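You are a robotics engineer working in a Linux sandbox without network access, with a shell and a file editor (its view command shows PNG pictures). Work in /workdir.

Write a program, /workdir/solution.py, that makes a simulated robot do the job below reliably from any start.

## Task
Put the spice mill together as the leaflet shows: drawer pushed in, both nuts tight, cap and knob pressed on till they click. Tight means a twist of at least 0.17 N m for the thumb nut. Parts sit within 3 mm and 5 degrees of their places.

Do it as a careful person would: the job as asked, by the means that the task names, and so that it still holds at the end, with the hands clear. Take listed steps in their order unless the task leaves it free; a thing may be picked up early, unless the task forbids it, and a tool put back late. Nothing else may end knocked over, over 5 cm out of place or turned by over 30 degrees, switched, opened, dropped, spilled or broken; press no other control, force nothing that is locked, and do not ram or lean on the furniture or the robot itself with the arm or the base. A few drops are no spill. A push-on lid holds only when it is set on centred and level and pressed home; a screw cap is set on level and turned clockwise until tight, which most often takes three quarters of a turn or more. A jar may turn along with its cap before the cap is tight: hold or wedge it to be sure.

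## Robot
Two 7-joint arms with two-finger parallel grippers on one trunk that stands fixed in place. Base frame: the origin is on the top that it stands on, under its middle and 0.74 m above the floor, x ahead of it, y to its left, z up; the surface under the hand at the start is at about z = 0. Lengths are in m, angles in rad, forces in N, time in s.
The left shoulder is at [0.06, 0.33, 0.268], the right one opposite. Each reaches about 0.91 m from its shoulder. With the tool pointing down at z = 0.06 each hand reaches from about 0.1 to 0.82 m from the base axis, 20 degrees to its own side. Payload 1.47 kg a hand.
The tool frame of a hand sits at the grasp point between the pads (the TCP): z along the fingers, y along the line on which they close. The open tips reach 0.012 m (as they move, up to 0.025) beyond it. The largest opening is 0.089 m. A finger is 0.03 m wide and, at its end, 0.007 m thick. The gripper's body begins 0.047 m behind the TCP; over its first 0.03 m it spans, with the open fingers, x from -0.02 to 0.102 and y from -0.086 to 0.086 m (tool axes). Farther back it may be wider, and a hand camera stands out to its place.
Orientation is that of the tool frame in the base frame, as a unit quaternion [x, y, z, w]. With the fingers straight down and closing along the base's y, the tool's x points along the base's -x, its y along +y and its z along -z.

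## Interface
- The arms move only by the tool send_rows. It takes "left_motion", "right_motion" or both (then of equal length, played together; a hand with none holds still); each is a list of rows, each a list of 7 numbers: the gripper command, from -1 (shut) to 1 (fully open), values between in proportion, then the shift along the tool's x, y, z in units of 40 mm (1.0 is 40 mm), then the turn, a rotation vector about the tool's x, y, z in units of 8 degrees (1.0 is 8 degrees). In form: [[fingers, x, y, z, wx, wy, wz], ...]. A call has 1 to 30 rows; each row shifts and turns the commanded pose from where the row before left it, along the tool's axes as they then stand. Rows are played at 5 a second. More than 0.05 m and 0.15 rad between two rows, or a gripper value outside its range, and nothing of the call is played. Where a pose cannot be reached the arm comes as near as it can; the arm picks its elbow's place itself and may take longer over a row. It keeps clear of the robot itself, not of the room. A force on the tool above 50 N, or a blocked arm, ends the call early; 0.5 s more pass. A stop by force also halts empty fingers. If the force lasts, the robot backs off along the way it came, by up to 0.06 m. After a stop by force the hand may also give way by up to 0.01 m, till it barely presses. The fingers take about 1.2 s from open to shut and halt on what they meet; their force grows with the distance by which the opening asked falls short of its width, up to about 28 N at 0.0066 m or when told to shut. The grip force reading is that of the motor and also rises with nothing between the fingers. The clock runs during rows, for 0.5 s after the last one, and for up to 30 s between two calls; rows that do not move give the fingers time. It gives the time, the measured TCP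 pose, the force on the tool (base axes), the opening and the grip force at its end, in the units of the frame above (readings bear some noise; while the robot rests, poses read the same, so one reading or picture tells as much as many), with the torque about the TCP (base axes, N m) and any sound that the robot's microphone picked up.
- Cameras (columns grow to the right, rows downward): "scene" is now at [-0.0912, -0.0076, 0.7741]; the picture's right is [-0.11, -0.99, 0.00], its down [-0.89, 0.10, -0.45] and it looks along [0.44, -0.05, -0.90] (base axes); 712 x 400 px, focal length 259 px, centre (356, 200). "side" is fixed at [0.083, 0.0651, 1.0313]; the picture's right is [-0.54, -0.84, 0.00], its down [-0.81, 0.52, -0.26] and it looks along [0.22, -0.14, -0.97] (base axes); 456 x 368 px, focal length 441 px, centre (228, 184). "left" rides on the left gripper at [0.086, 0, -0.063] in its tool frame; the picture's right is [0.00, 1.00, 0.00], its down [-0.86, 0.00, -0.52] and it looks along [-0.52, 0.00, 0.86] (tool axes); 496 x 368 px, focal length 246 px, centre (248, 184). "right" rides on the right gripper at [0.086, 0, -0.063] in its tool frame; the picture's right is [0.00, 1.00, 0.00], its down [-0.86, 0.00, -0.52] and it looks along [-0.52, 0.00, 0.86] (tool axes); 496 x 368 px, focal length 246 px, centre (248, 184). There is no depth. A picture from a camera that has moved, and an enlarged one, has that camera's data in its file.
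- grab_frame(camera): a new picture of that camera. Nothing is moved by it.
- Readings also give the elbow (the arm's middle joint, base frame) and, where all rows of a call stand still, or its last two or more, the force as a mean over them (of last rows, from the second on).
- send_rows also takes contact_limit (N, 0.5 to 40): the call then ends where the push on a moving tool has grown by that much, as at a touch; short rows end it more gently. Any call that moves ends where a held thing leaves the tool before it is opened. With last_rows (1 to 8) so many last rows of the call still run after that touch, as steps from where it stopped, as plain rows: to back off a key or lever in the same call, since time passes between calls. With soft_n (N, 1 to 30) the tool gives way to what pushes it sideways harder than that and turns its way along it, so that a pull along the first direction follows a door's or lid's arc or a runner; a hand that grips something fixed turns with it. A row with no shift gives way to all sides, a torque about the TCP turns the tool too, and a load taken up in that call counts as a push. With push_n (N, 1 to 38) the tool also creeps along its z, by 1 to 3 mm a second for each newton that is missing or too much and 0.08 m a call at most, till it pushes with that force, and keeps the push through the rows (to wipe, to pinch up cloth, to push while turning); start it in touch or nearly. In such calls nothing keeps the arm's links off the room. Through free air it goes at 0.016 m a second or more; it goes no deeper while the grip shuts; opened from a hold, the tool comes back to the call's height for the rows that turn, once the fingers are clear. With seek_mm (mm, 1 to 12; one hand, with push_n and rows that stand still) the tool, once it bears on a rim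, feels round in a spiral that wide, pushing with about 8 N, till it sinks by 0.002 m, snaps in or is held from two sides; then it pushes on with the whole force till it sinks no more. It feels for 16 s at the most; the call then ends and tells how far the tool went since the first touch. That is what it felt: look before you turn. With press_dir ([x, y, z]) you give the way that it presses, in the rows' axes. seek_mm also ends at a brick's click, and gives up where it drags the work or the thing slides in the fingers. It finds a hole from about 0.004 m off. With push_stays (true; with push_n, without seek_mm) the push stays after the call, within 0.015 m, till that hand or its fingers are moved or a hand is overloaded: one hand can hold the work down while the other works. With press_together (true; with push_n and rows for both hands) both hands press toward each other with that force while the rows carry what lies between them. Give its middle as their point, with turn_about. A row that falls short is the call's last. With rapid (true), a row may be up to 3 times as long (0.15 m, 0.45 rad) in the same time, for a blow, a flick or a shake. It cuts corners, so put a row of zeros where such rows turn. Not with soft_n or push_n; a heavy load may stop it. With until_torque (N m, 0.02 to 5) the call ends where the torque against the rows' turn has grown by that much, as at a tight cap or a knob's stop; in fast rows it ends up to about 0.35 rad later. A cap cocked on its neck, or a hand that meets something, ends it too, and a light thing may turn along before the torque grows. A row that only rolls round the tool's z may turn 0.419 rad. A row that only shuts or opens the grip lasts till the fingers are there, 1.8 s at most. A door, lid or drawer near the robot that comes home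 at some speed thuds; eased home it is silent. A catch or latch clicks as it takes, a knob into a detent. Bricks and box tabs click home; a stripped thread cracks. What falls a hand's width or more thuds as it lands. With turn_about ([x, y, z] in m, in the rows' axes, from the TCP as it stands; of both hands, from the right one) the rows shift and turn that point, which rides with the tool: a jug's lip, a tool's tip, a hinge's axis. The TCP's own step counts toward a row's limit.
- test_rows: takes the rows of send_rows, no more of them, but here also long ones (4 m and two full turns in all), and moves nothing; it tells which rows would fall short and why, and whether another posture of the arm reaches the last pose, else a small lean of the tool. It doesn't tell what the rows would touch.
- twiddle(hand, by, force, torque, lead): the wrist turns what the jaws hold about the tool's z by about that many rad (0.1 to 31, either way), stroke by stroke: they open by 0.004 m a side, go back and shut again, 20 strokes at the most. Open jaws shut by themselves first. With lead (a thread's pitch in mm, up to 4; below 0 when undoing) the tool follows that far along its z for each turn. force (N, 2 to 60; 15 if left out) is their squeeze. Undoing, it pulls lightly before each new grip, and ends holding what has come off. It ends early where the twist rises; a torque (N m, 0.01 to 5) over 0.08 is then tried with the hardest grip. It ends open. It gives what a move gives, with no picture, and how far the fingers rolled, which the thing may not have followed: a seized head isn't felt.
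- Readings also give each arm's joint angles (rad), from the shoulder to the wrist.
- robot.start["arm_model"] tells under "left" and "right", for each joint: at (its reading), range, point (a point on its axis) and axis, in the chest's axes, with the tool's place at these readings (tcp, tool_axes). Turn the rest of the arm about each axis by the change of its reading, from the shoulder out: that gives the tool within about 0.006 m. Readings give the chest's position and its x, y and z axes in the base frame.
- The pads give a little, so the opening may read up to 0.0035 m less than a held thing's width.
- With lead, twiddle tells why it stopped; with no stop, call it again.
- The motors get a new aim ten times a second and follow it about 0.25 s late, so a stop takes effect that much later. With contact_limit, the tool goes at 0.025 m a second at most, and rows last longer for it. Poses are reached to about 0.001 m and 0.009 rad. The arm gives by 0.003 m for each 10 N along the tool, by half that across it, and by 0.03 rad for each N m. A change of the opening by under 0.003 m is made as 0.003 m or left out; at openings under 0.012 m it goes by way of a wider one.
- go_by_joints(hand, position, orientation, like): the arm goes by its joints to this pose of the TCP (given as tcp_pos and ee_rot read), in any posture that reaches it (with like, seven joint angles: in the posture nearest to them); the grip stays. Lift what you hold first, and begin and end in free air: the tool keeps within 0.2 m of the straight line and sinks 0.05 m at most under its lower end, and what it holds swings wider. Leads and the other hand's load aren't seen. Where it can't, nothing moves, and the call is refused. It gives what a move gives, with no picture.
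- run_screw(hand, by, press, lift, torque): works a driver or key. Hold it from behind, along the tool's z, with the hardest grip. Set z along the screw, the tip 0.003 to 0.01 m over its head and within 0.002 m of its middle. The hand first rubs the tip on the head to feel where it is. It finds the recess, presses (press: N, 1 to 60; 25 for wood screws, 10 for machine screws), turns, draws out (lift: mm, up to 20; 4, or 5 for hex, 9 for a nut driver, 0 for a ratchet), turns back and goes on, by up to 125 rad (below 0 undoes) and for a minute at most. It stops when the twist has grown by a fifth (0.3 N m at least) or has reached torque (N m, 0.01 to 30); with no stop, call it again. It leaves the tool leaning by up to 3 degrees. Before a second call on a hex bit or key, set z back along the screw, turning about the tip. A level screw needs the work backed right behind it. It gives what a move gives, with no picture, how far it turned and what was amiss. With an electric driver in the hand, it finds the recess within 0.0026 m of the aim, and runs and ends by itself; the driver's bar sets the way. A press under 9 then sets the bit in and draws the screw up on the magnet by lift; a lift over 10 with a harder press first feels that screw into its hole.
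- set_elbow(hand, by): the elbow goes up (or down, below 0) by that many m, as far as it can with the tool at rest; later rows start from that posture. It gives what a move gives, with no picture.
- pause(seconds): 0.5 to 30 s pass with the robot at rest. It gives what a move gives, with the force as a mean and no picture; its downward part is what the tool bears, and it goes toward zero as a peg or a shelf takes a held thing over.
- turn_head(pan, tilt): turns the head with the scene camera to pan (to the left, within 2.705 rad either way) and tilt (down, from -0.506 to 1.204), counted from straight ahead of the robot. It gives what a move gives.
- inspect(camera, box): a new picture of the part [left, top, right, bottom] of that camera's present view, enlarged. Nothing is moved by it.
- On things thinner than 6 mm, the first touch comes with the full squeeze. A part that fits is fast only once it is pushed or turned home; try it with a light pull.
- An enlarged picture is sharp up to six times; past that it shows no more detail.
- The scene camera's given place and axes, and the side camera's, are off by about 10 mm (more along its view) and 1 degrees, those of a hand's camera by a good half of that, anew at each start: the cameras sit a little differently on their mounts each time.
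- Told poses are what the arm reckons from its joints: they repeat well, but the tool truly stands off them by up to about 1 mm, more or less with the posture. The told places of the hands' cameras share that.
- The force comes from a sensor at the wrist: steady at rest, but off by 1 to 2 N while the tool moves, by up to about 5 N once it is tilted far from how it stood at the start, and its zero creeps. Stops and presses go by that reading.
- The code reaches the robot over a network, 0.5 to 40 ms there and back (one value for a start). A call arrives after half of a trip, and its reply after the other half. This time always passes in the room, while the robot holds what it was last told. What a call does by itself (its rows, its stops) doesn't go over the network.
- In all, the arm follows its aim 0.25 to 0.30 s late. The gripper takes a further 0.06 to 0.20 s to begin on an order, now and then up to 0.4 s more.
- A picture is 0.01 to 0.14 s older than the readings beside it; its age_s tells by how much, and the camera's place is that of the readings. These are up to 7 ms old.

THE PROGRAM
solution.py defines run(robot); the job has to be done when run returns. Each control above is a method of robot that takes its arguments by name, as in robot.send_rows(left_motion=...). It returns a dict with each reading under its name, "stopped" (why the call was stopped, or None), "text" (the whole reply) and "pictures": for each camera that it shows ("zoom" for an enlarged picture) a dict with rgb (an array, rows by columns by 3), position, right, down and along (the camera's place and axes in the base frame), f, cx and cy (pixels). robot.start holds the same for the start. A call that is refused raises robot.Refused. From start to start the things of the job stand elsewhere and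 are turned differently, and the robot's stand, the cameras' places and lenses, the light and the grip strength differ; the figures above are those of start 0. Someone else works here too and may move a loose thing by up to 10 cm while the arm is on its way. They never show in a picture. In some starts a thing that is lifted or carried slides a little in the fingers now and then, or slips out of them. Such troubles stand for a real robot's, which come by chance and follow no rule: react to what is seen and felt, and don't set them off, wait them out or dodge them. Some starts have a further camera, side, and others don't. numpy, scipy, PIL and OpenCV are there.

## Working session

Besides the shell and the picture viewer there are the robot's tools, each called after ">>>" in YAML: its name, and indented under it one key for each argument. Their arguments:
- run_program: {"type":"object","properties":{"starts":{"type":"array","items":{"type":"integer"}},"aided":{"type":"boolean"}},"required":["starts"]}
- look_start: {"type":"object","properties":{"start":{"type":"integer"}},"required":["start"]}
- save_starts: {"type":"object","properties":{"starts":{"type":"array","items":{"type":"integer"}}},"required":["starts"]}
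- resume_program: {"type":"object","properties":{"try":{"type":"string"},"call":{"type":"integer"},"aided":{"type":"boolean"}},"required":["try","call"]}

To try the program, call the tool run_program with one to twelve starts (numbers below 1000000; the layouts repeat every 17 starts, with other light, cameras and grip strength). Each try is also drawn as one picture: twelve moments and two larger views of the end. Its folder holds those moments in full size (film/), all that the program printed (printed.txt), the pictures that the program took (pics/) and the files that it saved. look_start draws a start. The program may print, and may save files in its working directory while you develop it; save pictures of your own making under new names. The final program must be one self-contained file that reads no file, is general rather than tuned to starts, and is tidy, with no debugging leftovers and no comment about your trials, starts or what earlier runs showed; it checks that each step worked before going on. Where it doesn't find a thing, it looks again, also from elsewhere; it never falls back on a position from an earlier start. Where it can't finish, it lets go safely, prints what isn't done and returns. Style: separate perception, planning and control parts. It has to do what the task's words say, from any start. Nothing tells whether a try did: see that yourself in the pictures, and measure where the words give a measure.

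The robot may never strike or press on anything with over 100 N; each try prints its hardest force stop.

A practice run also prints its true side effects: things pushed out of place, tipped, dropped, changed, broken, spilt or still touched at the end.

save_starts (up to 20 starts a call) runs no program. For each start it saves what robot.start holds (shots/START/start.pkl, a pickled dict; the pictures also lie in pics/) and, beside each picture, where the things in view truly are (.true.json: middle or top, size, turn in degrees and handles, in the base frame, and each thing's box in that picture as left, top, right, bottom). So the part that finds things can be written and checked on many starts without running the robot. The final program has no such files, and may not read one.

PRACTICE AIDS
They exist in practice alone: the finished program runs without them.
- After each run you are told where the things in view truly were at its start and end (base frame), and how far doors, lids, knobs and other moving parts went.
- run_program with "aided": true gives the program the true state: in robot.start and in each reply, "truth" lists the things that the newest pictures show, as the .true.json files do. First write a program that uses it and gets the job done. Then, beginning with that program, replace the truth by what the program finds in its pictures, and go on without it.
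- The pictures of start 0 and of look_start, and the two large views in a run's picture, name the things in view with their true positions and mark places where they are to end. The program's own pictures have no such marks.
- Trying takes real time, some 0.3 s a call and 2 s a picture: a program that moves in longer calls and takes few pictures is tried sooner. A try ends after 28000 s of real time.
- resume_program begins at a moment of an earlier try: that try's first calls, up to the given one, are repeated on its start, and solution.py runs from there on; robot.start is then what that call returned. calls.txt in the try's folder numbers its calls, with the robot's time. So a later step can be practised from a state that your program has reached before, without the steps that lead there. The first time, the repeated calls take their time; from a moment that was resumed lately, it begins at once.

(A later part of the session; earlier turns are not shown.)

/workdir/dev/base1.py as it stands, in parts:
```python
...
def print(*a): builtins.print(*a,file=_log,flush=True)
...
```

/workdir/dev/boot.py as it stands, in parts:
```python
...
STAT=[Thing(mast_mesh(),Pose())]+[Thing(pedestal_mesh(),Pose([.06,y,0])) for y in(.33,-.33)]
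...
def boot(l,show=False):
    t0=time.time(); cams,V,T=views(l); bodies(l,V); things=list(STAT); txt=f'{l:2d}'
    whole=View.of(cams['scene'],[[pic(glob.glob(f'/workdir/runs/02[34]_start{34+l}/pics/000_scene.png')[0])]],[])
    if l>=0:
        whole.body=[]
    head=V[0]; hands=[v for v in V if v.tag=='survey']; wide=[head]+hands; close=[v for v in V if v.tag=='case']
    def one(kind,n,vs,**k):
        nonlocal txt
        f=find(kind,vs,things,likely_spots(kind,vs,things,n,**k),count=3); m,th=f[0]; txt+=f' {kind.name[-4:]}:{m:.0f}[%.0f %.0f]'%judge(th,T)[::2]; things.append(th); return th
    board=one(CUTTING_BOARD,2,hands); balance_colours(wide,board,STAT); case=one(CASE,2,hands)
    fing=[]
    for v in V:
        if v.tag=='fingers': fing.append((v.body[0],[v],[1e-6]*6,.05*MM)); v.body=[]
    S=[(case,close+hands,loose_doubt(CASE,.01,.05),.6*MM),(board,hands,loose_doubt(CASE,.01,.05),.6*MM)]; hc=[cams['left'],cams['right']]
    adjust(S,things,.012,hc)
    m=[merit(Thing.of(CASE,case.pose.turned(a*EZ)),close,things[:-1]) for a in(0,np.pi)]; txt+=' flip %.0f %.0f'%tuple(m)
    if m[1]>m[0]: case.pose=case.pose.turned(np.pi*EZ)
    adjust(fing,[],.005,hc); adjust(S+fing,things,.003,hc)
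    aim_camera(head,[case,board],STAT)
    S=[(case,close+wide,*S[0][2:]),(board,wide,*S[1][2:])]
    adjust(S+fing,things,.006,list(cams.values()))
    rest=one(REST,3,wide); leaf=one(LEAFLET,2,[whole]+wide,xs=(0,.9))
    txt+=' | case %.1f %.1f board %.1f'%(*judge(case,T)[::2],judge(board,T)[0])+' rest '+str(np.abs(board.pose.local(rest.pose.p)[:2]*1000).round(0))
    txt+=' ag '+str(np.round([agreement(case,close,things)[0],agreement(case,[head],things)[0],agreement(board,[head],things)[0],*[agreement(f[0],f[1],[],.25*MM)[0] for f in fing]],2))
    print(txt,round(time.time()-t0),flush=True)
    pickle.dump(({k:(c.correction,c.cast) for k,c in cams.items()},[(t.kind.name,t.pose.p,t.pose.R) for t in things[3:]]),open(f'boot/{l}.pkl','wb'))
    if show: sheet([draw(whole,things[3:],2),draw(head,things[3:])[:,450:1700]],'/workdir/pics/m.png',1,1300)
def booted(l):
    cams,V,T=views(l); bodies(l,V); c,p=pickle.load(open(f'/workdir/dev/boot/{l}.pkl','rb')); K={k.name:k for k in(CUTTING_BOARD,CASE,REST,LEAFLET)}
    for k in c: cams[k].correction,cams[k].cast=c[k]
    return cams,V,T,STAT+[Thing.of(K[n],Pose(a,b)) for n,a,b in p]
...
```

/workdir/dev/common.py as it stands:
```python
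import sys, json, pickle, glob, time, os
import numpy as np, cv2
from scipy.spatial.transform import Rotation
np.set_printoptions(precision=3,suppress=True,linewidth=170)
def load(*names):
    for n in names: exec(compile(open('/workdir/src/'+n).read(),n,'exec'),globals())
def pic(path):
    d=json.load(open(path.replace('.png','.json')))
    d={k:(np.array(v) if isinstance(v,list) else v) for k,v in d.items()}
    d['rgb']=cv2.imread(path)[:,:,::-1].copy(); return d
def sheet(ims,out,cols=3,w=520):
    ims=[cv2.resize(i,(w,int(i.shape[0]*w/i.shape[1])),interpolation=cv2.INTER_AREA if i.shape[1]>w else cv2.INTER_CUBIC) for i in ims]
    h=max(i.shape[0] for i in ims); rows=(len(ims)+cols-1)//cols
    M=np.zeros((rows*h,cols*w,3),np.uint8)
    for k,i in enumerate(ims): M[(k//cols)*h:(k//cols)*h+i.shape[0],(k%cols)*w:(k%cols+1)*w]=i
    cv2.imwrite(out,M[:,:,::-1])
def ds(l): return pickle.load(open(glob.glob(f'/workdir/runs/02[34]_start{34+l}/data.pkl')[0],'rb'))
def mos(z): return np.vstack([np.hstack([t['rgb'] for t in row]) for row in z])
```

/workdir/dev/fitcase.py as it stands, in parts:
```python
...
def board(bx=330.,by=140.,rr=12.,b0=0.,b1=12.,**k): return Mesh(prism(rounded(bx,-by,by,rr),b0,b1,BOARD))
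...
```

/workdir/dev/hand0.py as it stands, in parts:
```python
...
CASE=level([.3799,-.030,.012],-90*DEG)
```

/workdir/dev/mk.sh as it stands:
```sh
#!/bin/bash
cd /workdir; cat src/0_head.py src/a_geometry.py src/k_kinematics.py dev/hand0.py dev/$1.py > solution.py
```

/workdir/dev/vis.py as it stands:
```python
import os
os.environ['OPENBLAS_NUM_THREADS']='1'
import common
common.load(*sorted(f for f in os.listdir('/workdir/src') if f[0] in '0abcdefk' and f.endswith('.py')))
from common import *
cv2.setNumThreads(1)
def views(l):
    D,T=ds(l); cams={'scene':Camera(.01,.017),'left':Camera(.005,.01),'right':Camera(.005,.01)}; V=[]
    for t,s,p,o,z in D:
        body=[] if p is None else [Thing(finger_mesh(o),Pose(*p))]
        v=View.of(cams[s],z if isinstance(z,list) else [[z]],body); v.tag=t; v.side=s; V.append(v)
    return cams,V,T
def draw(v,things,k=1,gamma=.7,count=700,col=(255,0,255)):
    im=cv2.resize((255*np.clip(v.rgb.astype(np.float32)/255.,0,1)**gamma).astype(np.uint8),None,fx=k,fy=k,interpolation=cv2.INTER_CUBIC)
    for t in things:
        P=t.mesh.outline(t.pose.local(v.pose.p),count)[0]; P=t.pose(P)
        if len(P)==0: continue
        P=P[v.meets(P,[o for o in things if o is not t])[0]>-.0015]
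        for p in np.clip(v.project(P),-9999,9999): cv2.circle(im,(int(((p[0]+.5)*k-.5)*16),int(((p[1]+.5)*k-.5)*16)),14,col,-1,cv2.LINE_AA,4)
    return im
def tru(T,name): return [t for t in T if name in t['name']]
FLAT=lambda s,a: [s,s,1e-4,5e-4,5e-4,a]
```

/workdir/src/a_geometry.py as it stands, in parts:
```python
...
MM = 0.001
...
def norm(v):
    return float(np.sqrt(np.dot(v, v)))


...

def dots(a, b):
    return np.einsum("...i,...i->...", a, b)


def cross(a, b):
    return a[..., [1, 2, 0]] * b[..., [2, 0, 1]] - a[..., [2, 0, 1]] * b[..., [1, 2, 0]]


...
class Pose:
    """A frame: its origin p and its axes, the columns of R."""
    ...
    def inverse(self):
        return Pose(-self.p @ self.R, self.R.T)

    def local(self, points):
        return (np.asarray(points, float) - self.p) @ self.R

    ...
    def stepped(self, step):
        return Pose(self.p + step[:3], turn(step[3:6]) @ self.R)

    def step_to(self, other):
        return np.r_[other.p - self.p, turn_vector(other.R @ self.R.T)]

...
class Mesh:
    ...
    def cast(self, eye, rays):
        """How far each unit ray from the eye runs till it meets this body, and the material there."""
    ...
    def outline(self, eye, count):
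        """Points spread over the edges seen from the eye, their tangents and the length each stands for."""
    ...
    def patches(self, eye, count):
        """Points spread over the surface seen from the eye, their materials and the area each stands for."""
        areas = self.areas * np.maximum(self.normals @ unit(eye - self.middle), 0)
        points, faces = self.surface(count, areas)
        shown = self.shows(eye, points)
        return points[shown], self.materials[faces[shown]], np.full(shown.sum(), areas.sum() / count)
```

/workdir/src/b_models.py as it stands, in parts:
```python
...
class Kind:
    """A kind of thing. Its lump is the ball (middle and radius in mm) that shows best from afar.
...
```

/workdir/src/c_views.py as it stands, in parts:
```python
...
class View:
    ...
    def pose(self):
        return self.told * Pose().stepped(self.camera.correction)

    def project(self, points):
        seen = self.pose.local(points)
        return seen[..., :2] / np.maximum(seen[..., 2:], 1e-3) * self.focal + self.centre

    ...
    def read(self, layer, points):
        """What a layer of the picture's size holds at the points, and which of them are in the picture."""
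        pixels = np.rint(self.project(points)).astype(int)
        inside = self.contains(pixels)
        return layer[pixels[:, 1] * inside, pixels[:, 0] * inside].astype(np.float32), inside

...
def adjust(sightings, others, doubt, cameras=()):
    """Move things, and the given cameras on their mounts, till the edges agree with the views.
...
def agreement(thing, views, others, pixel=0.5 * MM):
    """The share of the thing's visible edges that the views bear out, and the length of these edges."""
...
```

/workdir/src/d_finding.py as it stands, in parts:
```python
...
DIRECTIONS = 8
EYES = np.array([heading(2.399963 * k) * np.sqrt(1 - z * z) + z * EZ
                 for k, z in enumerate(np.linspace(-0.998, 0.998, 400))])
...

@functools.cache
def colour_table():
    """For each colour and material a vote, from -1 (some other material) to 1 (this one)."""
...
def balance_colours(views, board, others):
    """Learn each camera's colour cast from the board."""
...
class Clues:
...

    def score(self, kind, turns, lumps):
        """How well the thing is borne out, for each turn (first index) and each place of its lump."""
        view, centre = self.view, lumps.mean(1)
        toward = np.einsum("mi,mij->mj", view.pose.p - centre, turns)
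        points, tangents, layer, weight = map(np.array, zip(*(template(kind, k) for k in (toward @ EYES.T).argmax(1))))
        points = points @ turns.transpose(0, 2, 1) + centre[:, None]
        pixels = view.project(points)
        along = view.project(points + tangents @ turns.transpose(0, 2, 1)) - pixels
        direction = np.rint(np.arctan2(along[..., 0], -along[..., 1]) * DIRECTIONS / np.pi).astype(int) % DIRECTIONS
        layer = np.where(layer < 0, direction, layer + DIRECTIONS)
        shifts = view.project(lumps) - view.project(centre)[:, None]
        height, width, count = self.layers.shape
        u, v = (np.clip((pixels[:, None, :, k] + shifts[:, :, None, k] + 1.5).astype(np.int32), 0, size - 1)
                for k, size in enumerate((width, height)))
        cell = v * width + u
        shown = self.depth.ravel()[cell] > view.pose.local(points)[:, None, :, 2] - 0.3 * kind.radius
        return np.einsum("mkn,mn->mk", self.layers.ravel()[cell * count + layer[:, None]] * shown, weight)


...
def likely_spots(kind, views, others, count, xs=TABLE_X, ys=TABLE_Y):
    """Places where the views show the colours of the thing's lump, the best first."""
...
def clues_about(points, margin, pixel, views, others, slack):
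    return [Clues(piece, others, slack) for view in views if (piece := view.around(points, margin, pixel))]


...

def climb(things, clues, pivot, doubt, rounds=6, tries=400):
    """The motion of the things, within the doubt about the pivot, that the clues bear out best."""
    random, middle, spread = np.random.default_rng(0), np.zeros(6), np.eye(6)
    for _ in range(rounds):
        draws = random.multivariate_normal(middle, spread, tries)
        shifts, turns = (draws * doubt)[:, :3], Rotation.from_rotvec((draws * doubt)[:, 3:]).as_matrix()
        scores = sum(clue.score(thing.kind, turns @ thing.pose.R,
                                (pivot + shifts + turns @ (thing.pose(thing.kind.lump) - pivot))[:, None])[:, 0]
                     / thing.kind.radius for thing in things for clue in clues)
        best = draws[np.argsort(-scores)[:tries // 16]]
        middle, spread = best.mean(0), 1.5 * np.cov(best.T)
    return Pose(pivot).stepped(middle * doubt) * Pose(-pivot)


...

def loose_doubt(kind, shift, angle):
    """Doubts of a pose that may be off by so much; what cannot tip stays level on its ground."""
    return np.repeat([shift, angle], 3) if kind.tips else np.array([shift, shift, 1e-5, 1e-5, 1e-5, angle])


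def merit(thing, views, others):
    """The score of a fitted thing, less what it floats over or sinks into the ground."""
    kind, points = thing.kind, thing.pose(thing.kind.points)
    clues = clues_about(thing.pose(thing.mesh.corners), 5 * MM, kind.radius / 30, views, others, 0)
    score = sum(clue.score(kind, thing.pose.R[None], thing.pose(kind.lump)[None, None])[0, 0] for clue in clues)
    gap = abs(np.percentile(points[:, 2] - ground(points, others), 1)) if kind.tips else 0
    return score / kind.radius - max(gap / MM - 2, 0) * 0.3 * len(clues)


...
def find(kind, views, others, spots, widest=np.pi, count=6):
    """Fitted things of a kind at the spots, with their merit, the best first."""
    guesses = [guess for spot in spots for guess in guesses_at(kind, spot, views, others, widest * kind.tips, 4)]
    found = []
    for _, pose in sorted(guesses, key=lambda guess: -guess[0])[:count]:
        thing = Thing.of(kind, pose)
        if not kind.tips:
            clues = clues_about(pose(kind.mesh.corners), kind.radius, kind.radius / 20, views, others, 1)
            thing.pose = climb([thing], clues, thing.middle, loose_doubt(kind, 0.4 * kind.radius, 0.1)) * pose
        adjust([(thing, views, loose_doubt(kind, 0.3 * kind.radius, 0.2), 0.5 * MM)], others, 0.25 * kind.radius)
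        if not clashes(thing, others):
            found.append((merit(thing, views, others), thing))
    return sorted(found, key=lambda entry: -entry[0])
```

```bash
cd /workdir/dev; python3 - <<'E'
from vis import *
for l in range(17):
    T=ds(l)[1]; print(l,[tru(T,n)[0]['size'] for n in('board','leaflet','case')])
E
python3 boot.py 6
```

```text
0 [[0.66, 0.28, 0.022], [0.42, 0.193, 0.265], [0.18, 0.12, 0.091]]
1 [[0.66, 0.28, 0.022], [0.42, 0.193, 0.265], [0.18, 0.12, 0.091]]
2 [[0.66, 0.28, 0.022], [0.42, 0.193, 0.265], [0.18, 0.12, 0.091]]
3 [[0.66, 0.28, 0.022], [0.42, 0.193, 0.265], [0.18, 0.12, 0.091]]
4 [[0.66, 0.28, 0.022], [0.42, 0.193, 0.265], [0.18, 0.12, 0.091]]
5 [[0.66, 0.28, 0.022], [0.42, 0.193, 0.265], [0.18, 0.12, 0.091]]
6 [[0.66, 0.28, 0.022], [0.42, 0.193, 0.265], [0.18, 0.12, 0.091]]
7 [[0.66, 0.28, 0.022], [0.42, 0.193, 0.265], [0.18, 0.12, 0.091]]
8 [[0.66, 0.28, 0.022], [0.42, 0.193, 0.265], [0.18, 0.12, 0.091]]
9 [[0.66, 0.28, 0.022], [0.42, 0.193, 0.265], [0.18, 0.12, 0.091]]
10 [[0.66, 0.28, 0.022], [0.42, 0.193, 0.265], [0.18, 0.12, 0.091]]
11 [[0.66, 0.28, 0.022], [0.42, 0.193, 0.265], [0.18, 0.12, 0.091]]
12 [[0.66, 0.28, 0.022], [0.42, 0.193, 0.265], [0.18, 0.12, 0.091]]
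13 [[0.66, 0.28, 0.022], [0.42, 0.193, 0.265], [0.18, 0.12, 0.091]]
14 [[0.66, 0.28, 0.022], [0.42, 0.193, 0.265], [0.18, 0.12, 0.091]]
15 [[0.66, 0.28, 0.022], [0.42, 0.193, 0.265], [0.18, 0.12, 0.091]]
16 [[0.66, 0.28, 0.022], [0.42, 0.193, 0.265], [0.18, 0.12, 0.091]]
 6 oard:13[31 0] case:29[9 180] flip 179 190 rest:6[0 0] flet:8[563 24] | case 1.7 0.4 board 23.6 rest [317. 422.] ag [0.79 0.71 0.57 0.84 0.89 0.81 0.88] 6
```

View /workdir/pics/m.png

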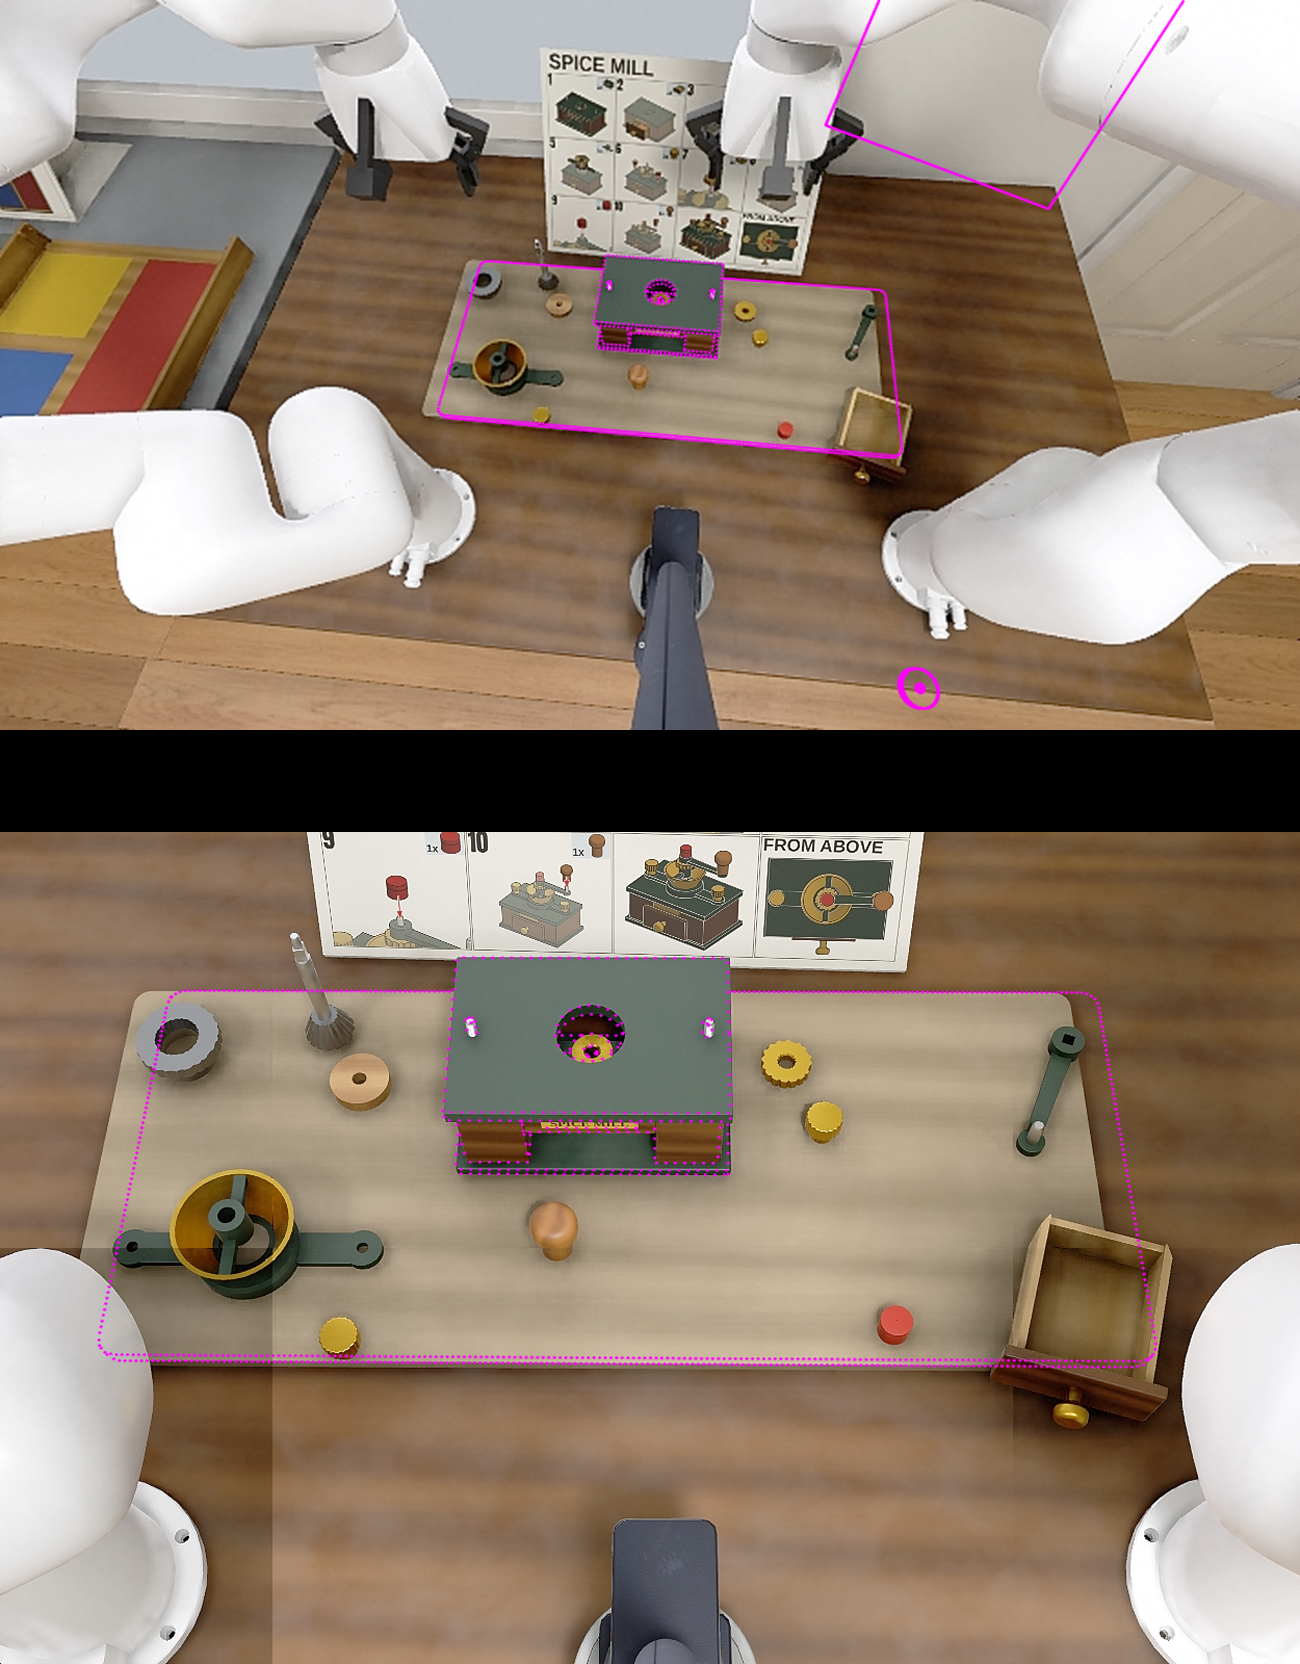

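```bash
cd /workdir; python3 - <<'E'
p='src/d_finding.py'; s=open(p).read()
a=s.index('    def score(self, kind, turns, lumps):'); b=s.index('@functools.cache\ndef turns_of')
s=s[:a]+'''    def score(self, kind, turns, lumps, closely=False):
        """How well the thing is borne out, for each turn (first index) and each place of its lump."""
        view, centre = self.view, lumps.mean(1)
        toward = np.einsum("mi,mij->mj", view.pose.p - centre, turns)
        rows = np.array([sketch(kind, kind.lump + eye, 500) for eye in toward] if closely else
                        [template(kind, k) for k in (toward @ EYES.T).argmax(1)])
        points = rows[..., :3] @ turns.transpose(0, 2, 1) + centre[:, None]
        pixels = view.project(points)
        along = view.project(points + rows[..., 3:6] @ turns.transpose(0, 2, 1)) - pixels
        direction = np.rint(np.arctan2(along[..., 0], -along[..., 1]) * DIRECTIONS / np.pi) % DIRECTIONS
        layer = np.where(rows[..., 6] < 0, direction, rows[..., 6] + DIRECTIONS).astype(np.int32)
        shifts = (view.project(lumps) - view.project(centre)[:, None]).astype(np.float32)
        height, width, count = self.layers.shape
        u, v = (np.clip(((pixels[:, None, :, k] + 1.5).astype(np.float32) + shifts[:, :, None, k]).astype(np.int32),
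                        0, size - 1) for k, size in enumerate((width, height)))
        cell = v * width + u
        shown = self.depth.take(cell) > (view.pose.local(points)[:, None, :, 2] - 0.3 * kind.radius).astype(np.float32)
        return np.einsum("mkn,mn->mk", self.layers.take(cell * count + layer[:, None]) * shown, rows[..., 7])


def sketch(kind, eye, count):
    """What the eye should see of a thing, as rows of: a point from its lump, a tangent, a material, a weight.

    Edges have the material -1. Just outside the outline, the colour that lies inside it counts against the thing.
    """
    face, materials, areas = kind.mesh.patches(eye, count)
    edge, tangents, lengths = kind.mesh.outline(eye, 2 * count)
    aside = cross(tangents, edge - eye)
    sides = (edge + np.multiply.outer([1, -1], units(aside)) * 0.12 * kind.radius)[:, ::2]
    met = kind.mesh.cast(eye, units(sides - eye).reshape(-1, 3))[1].reshape(2, -1)
    rim = (met < 0).sum(0) == 1
    found = np.vstack([np.c_[face, 0 * face, materials, areas / kind.radius],
                       np.c_[edge, 0.1 * tangents, -np.ones(len(edge)), lengths],
                       *(np.c_[side, 0 * side, met.max(0), np.where(here < 0, -0.6, 0.6) * lengths[::2]][rim]
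                         for side, here in zip(sides, met))])[:4 * count]
    rows = np.zeros((4 * count, 8), np.float32)
    rows[:len(found)] = (found - np.r_[kind.lump, np.zeros(5)]) / np.r_[np.ones(7), kind.radius]
    return rows


@functools.cache
def template(kind, eye):
    """A sparse sketch of a thing as one of the EYES sees it."""
    return sketch(kind, kind.lump + EYES[eye] * (0.3 + 2 * kind.radius), 48)


'''+s[b:]
s=s.replace('''                     / thing.kind.radius for thing in things for clue in clues)''','''                     for thing in things for clue in clues)''')
s=s.replace('''    score = sum(clue.score(kind, thing.pose.R[None], thing.pose(kind.lump)[None, None])[0, 0] for clue in clues)''','''    score = sum(clue.score(kind, thing.pose.R[None], thing.pose(kind.lump)[None, None], True)[0, 0] for clue in clues)''')
s=s.replace("return score / kind.radius - max(","return score - max(")
s=s.replace("thing.pose(thing.mesh.corners), 5 * MM, kind.radius / 30","thing.pose(thing.mesh.corners), 0.3 * kind.radius, kind.radius / 30")
open(p,'w').write(s)
p='src/a_geometry.py'; s=open(p).read()
s=s.replace('''def dots(a, b):''','''def units(vectors):
    return vectors / np.maximum(np.linalg.norm(vectors, axis=-1, keepdims=True), 1e-12)


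def dots(a, b):''')
open(p,'w').write(s)
p='dev/boot.py'; s=open(p).read()
s=s.replace("likely_spots(kind,vs,things,n,**k),count=3)","likely_spots(kind,vs,things,n,**k) if type(n)==int else n,count=3)")
s=s.replace("rest=one(REST,3,wide); leaf=one(LEAFLET,2,[whole]+wide,xs=(0,.9))","rest=one(REST,board.pose([[-.16,.06,.02],[.16,-.06,.02]]),wide); leaf=one(LEAFLET,2,wide,xs=(.3,.8),ys=(-.35,.35))")
open(p,'w').write(s)
E
cd dev; cat > par.sh <<'E'
#!/bin/bash
# par.sh script [args]: all 17 layouts on two CPUs
cd /workdir/dev; (python3 $1 0 1 2 3 4 5 6 7 8 > a.txt 2>&1 & python3 $1 9 10 11 12 13 14 15 16 > b.txt 2>&1; wait); cat a.txt b.txt
E
chmod +x par.sh; ./par.sh boot.py
```

```text
 0 oard:17[14 1] case:40[5 0] flip 255 247 rest:18[0 0] flet:11[1 180] | case 0.9 0.2 board 4.2 rest [160.  60.] ag [0.72 0.86 0.85 0.77 0.88 0.61 0.75] 8
 1 oard:17[8 0] case:41[6 0] flip 258 252 rest:18[0 0] flet:11[1 0] | case 1.0 0.2 board 4.3 rest [160.  60.] ag [0.67 0.9  0.86 0.71 0.86 0.78 0.83] 6
 2 oard:20[6 0] case:41[8 180] flip 246 251 rest:13[0 0] flet:11[4 0] | case 1.1 0.1 board 4.5 rest [160.  61.] ag [0.68 0.88 0.9  0.84 0.89 0.6  0.69] 6
 3 oard:21[11 0] case:38[11 0] flip 199 193 rest:6[0 0] flet:12[1 0] | case 0.7 0.1 board 4.2 rest [160.  60.] ag [0.56 0.86 0.55 0.63 0.91 0.21 0.19] 6
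 4 oard:17[7 0] case:38[5 0] flip 258 250 rest:20[0 0] flet:11[3 0] | case 0.8 0.4 board 4.2 rest [160.  60.] ag [0.85 0.87 0.91 0.82 0.8  0.87 0.86] 6
 5 oard:17[13 0] case:45[10 0] flip 214 206 rest:14[0 0] flet:9[2 0] | case 1.6 0.1 board 4.6 rest [160.  60.] ag [0.65 0.84 0.86 0.77 0.87 0.78 0.85] 6
 6 oard:21[9 1] case:45[9 0] flip 256 248 rest:15[0 0] flet:8[10 179] | case 1.7 0.3 board 4.8 rest [160.  60.] ag [0.78 0.76 0.82 0.84 0.89 0.82 0.88] 6
 7 oard:17[7 0] case:35[7 178] flip 242 247 rest:20[0 0] flet:9[1 180] | case 0.7 0.2 board 4.2 rest [160.  60.] ag [0.78 0.8  0.78 0.66 0.86 0.7  0.78] 6
 8 oard:19[8 0] case:48[4 0] flip 253 247 rest:18[0 0] flet:10[2 0] | case 1.6 0.1 board 4.6 rest [160.  60.] ag [0.79 0.81 0.81 0.7  0.84 0.77 0.83] 6
 9 oard:17[6 1] case:41[6 180] flip 240 249 rest:21[0 0] flet:7[29 7] | case 1.0 0.2 board 4.2 rest [160.  60.] ag [0.77 0.83 0.84 0.78 0.81 0.89 0.85] 7
10 oard:17[8 0] case:40[10 180] flip 194 202 rest:9[0 0] flet:10[1 0] | case 1.0 0.2 board 4.4 rest [160.  60.] ag [0.65 0.87 0.83 0.82 0.89 0.51 0.76] 8
11 oard:11[8 0] case:48[6 179] flip 223 230 rest:12[0 0] flet:9[7 178] | case 0.5 0.3 board 4.2 rest [160.  60.] ag [0.75 0.86 0.86 0.88 0.88 0.77 0.75] 6
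12 oard:18[8 2] case:31[7 0] flip 255 247 rest:17[0 0] flet:13[2 0] | case 1.3 0.2 board 4.3 rest [160.  60.] ag [0.8  0.85 0.75 0.7  0.81 0.53 0.83] 6
13 oard:15[5 1] case:40[3 0] flip 254 248 rest:16[0 0] flet:11[1 0] | case 0.6 0.5 board 4.2 rest [160.  60.] ag [0.74 0.81 0.85 0.84 0.89 0.62 0.81] 6
14 oard:22[8 1] case:49[4 1] flip 247 244 rest:10[0 0] flet:10[1 1] | case 0.8 0.2 board 4.4 rest [160.  60.] ag [0.59 0.88 0.93 0.69 0.87 0.79 0.75] 7
15 oard:20[8 0] case:47[6 180] flip 240 248 rest:17[0 0] flet:14[1 0] | case 0.7 0.2 board 4.2 rest [160.  60.] ag [0.64 0.93 0.93 0.63 0.79 0.59 0.78] 6
16 oard:15[8 1] case:54[8 1] flip 255 248 rest:18[0 0] flet:12[1 0] | case 0.8 0.3 board 4.5 rest [160.  60.] ag [0.71 0.77 0.79 0.8  0.86 0.71 0.8 ] 6
```

```bash
cd /workdir; python3 - <<'E'
p='src/d_finding.py'; s=open(p).read()
s=s.replace('''    def score(self, kind, turns, lumps, closely=False):
        """How well the thing is borne out, for each turn (first index) and each place of its lump."""
        view, centre = self.view, lumps.mean(1)
        toward = np.einsum("mi,mij->mj", view.pose.p - centre, turns)
        rows = np.array([sketch(kind, kind.lump + eye, 500) for eye in toward] if closely else
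                        [template(kind, k) for k in (toward @ EYES.T).argmax(1)])
''','''    def sketch(self, thing, count):
        return sketch(thing.kind, thing.pose.local(self.view.pose.p), count)[None]

    def score(self, kind, turns, lumps, rows=None):
        """How well the thing is borne out, for each turn (first index) and each place of its lump."""
        view, centre = self.view, lumps.mean(1)
        if rows is None:
            toward = np.einsum("mi,mij->mj", view.pose.p - centre, turns)
            rows = np.array([template(kind, k) for k in (toward @ EYES.T).argmax(1)])
''')
s=s.replace('''np.einsum("mkn,mn->mk", self.layers.take(cell * count + layer[:, None]) * shown, rows[..., 7])''','''(self.layers.take(cell * count + layer[:, None]) * shown @ rows[..., 7:])[..., 0]''')
a=s.index('def climb('); b=s.index('def loose_doubt(')
s=s[:a]+'''def climb(sightings, pivot, doubt, rounds=7, tries=400):
    """The motion about the pivot, within the doubt, after which things agree best with their clues."""
    sketches = [(thing, clue, clue.sketch(thing, 80)) for thing, clues in sightings for clue in clues]
    random, middle, spread = np.random.default_rng(0), np.zeros(6), np.eye(6)
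    for _ in range(rounds):
        draws = random.multivariate_normal(middle, spread, tries)
        shifts, turns = (draws * doubt)[:, :3], Rotation.from_rotvec((draws * doubt)[:, 3:]).as_matrix()
        scores = -0.02 * dots(draws, draws)
        for thing, clue, rows in sketches:
            lumps = pivot + shifts + turns @ (thing.pose(thing.kind.lump) - pivot)
            scores += clue.score(thing.kind, turns @ thing.pose.R, lumps[:, None], rows)[:, 0]
        best = draws[np.argsort(-scores)[:tries // 16]]
        middle, spread = best.mean(0), 1.5 * np.cov(best.T)
    return Pose(pivot).stepped(middle * doubt) * Pose(-pivot)


def aim_camera(view, landmarks, others):
    """Correct a camera roughly, so that its view shows the landmarks where they are."""
    corners = np.vstack([thing.pose(thing.mesh.corners) for thing in landmarks])
    radius = min(thing.kind.radius for thing in landmarks)
    for pixel, share in ((radius / 10, 1.0), (radius / 25, 0.5)):
        clues = clues_about(corners, 12 * pixel, pixel, [view], others, 1)
        motion = climb([(thing, clues) for thing in landmarks], view.pose.p, view.camera.doubt * share, tries=800)
        view.camera.correction = Pose().step_to(view.told.inverse() * motion.inverse() * view.pose)


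'''+s[b:]
s=s.replace("climb([thing], clues, thing.middle,","climb([(thing, clues)], thing.middle,")
s=s.replace("thing.pose(kind.lump)[None, None], True)[0, 0] for clue in clues)","thing.pose(kind.lump)[None, None], clue.sketch(thing, 500))[0, 0]\n                for clue in clues)")
open(p,'w').write(s)
p='dev/boot.py'; s=open(p).read()
a=s.index("    board=one(CUTTING"); b=s.index("    m=[merit(")
s=s[:a]+'''    board=one(CUTTING_BOARD,2,hands); balance_colours(wide,board,STAT)
    fing=[]; hc=[cams['left'],cams['right']]
    for v in V:
        if v.tag=='fingers':
            f=v.body[0]; f.kind=Kind('fingers',f.mesh,(0,0,0),15); fing.append((f,[v],[1e-6]*6,.05*MM)); v.body=[]
    for f,(v,),*_ in fing[::2]: aim_camera(v,[f],[])
    adjust(fing,[],.002,hc); txt+=' f'+str(np.round([agreement(f[0],f[1],[],.25*MM)[0] for f in fing],2))
    case=one(CASE,2,hands)
    S=[(case,close+hands,loose_doubt(CASE,.01,.05),.6*MM),(board,hands,loose_doubt(CASE,.01,.05),.6*MM)]
    adjust(S+fing,things,.012,hc)
'''+s[b:]
s=s.replace("    adjust(fing,[],.005,hc); adjust(S+fing,things,.003,hc)\n","")
s=s.replace("+' rest '+str(np.abs(board.pose.local(rest.pose.p)[:2]*1000).round(0))","")
open(p,'w').write(s)
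E
dev/par.sh boot.py
```

```text
 0 oard:18[6 1] f[0.84 0.9  0.87 0.8 ] case:54[1 0] flip 257 249 rest:18[0 0] flet:11[1 0] | case 0.9 0.1 board 4.2 ag [0.71 0.86 0.85 0.77 0.88 0.61 0.74] 10
 1 oard:17[8 0] f[0.86 0.92 0.84 0.87] case:55[1 0] flip 255 249 rest:18[0 0] flet:11[1 0] | case 1.0 0.2 board 4.3 ag [0.67 0.9  0.86 0.7  0.85 0.79 0.83] 8
 2 oard:21[7 0] f[0.91 0.9  0.78 0.86] case:50[1 180] flip 243 247 rest:14[0 0] flet:11[3 0] | case 1.1 0.1 board 4.5 ag [0.68 0.88 0.9  0.85 0.89 0.6  0.69] 8
 3 oard:21[10 1] f[0.8  0.91 0.81 0.86] case:57[1 0] flip 249 243 rest:11[0 0] flet:12[1 0] | case 0.6 0.0 board 4.2 ag [0.72 0.9  0.87 0.7  0.91 0.74 0.82] 11
 4 oard:17[7 0] f[0.81 0.8  0.88 0.86] case:53[1 0] flip 257 250 rest:21[0 0] flet:11[3 0] | case 0.8 0.4 board 4.2 ag [0.84 0.87 0.88 0.82 0.8  0.87 0.86] 10
 5 oard:17[13 0] f[0.75 0.89 0.81 0.88] case:45[5 0] flip 223 214 rest:15[0 0] flet:9[2 0] | case 1.6 0.1 board 4.6 ag [0.65 0.84 0.86 0.77 0.87 0.78 0.85] 9
 6 oard:21[9 1] f[0.83 0.89 0.45 0.26] case:38[11 0] flip 175 168 rest:15[0 0] flet:10[4 180] | case 2.6 0.5 board 5.5 ag [0.44 0.57 0.72 0.83 0.89 0.1  0.16] 10
 7 oard:16[8 0] f[0.86 0.93 0.9  0.85] case:48[1 0] flip 246 242 rest:20[0 0] flet:9[1 180] | case 0.7 0.2 board 4.2 ag [0.78 0.79 0.75 0.66 0.86 0.67 0.77] 11
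 8 oard:19[11 0] f[0.79 0.87 0.54 0.48] case:44[2 0] flip 253 246 rest:18[0 0] flet:10[2 0] | case 1.6 0.1 board 4.7 ag [0.78 0.86 0.58 0.69 0.83 0.74 0.82] 12
 9 oard:17[6 1] f[0.62 0.8  0.36 0.32] case:31[3 0] flip 247 238 rest:21[0 0] flet:9[9 2] | case 1.0 0.2 board 4.3 ag [0.77 0.84 0.85 0.78 0.81 0.88 0.85] 9
10 oard:17[8 0] f[0.89 0.89 0.37 0.29] case:51[2 180] flip 236 247 rest:9[0 0] flet:10[3 0] | case 1.0 0.2 board 4.4 ag [0.65 0.87 0.83 0.82 0.89 0.51 0.74] 8
11 oard:11[8 0] f[0.9  0.88 0.85 0.76] case:56[1 180] flip 222 230 rest:12[0 0] flet:9[5 179] | case 0.5 0.3 board 4.2 ag [0.75 0.86 0.86 0.88 0.88 0.77 0.74] 8
12 oard:19[6 3] f[0.81 0.9  0.74 0.87] case:48[2 0] flip 254 247 rest:17[0 0] flet:13[2 0] | case 1.3 0.2 board 4.3 ag [0.8  0.85 0.75 0.7  0.81 0.53 0.83] 8
13 oard:15[5 1] f[0.86 0.89 0.47 0.67] case:53[1 0] flip 253 246 rest:16[0 0] flet:11[1 0] | case 0.6 0.5 board 4.2 ag [0.74 0.81 0.85 0.84 0.89 0.62 0.81] 9
14 oard:22[8 1] f[0.75 0.87 0.81 0.86] case:51[2 0] flip 245 241 rest:11[0 0] flet:11[1 180] | case 0.8 0.2 board 4.4 ag [0.59 0.88 0.93 0.69 0.87 0.79 0.75] 9
15 oard:20[8 0] f[0.88 0.89 0.91 0.9 ] case:53[3 0] flip 246 237 rest:17[0 0] flet:15[1 0] | case 0.7 0.2 board 4.2 ag [0.64 0.93 0.93 0.63 0.79 0.59 0.78] 10
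16 oard:15[8 1] f[0.81 0.88 0.46 0.79] case:57[3 1] flip 256 248 rest:19[0 0] flet:12[1 0] | case 0.7 0.3 board 4.5 ag [0.71 0.77 0.79 0.8  0.86 0.71 0.8 ] 11
```

```bash
cd /workdir/dev; cat > t.py <<'E'
from boot import *
ims=[]
for l in (10,9,0):
    cams,V,T,things=booted(l)
    for v in V:
        if v.tag=='fingers' and v.side=='right': f=v.body[0]; ims.append(draw(v,[f],2,.5,count=250))
sheet(ims,'/workdir/pics/m.png',2,800)
E
python3 t.py
```

```text
(no output)
```

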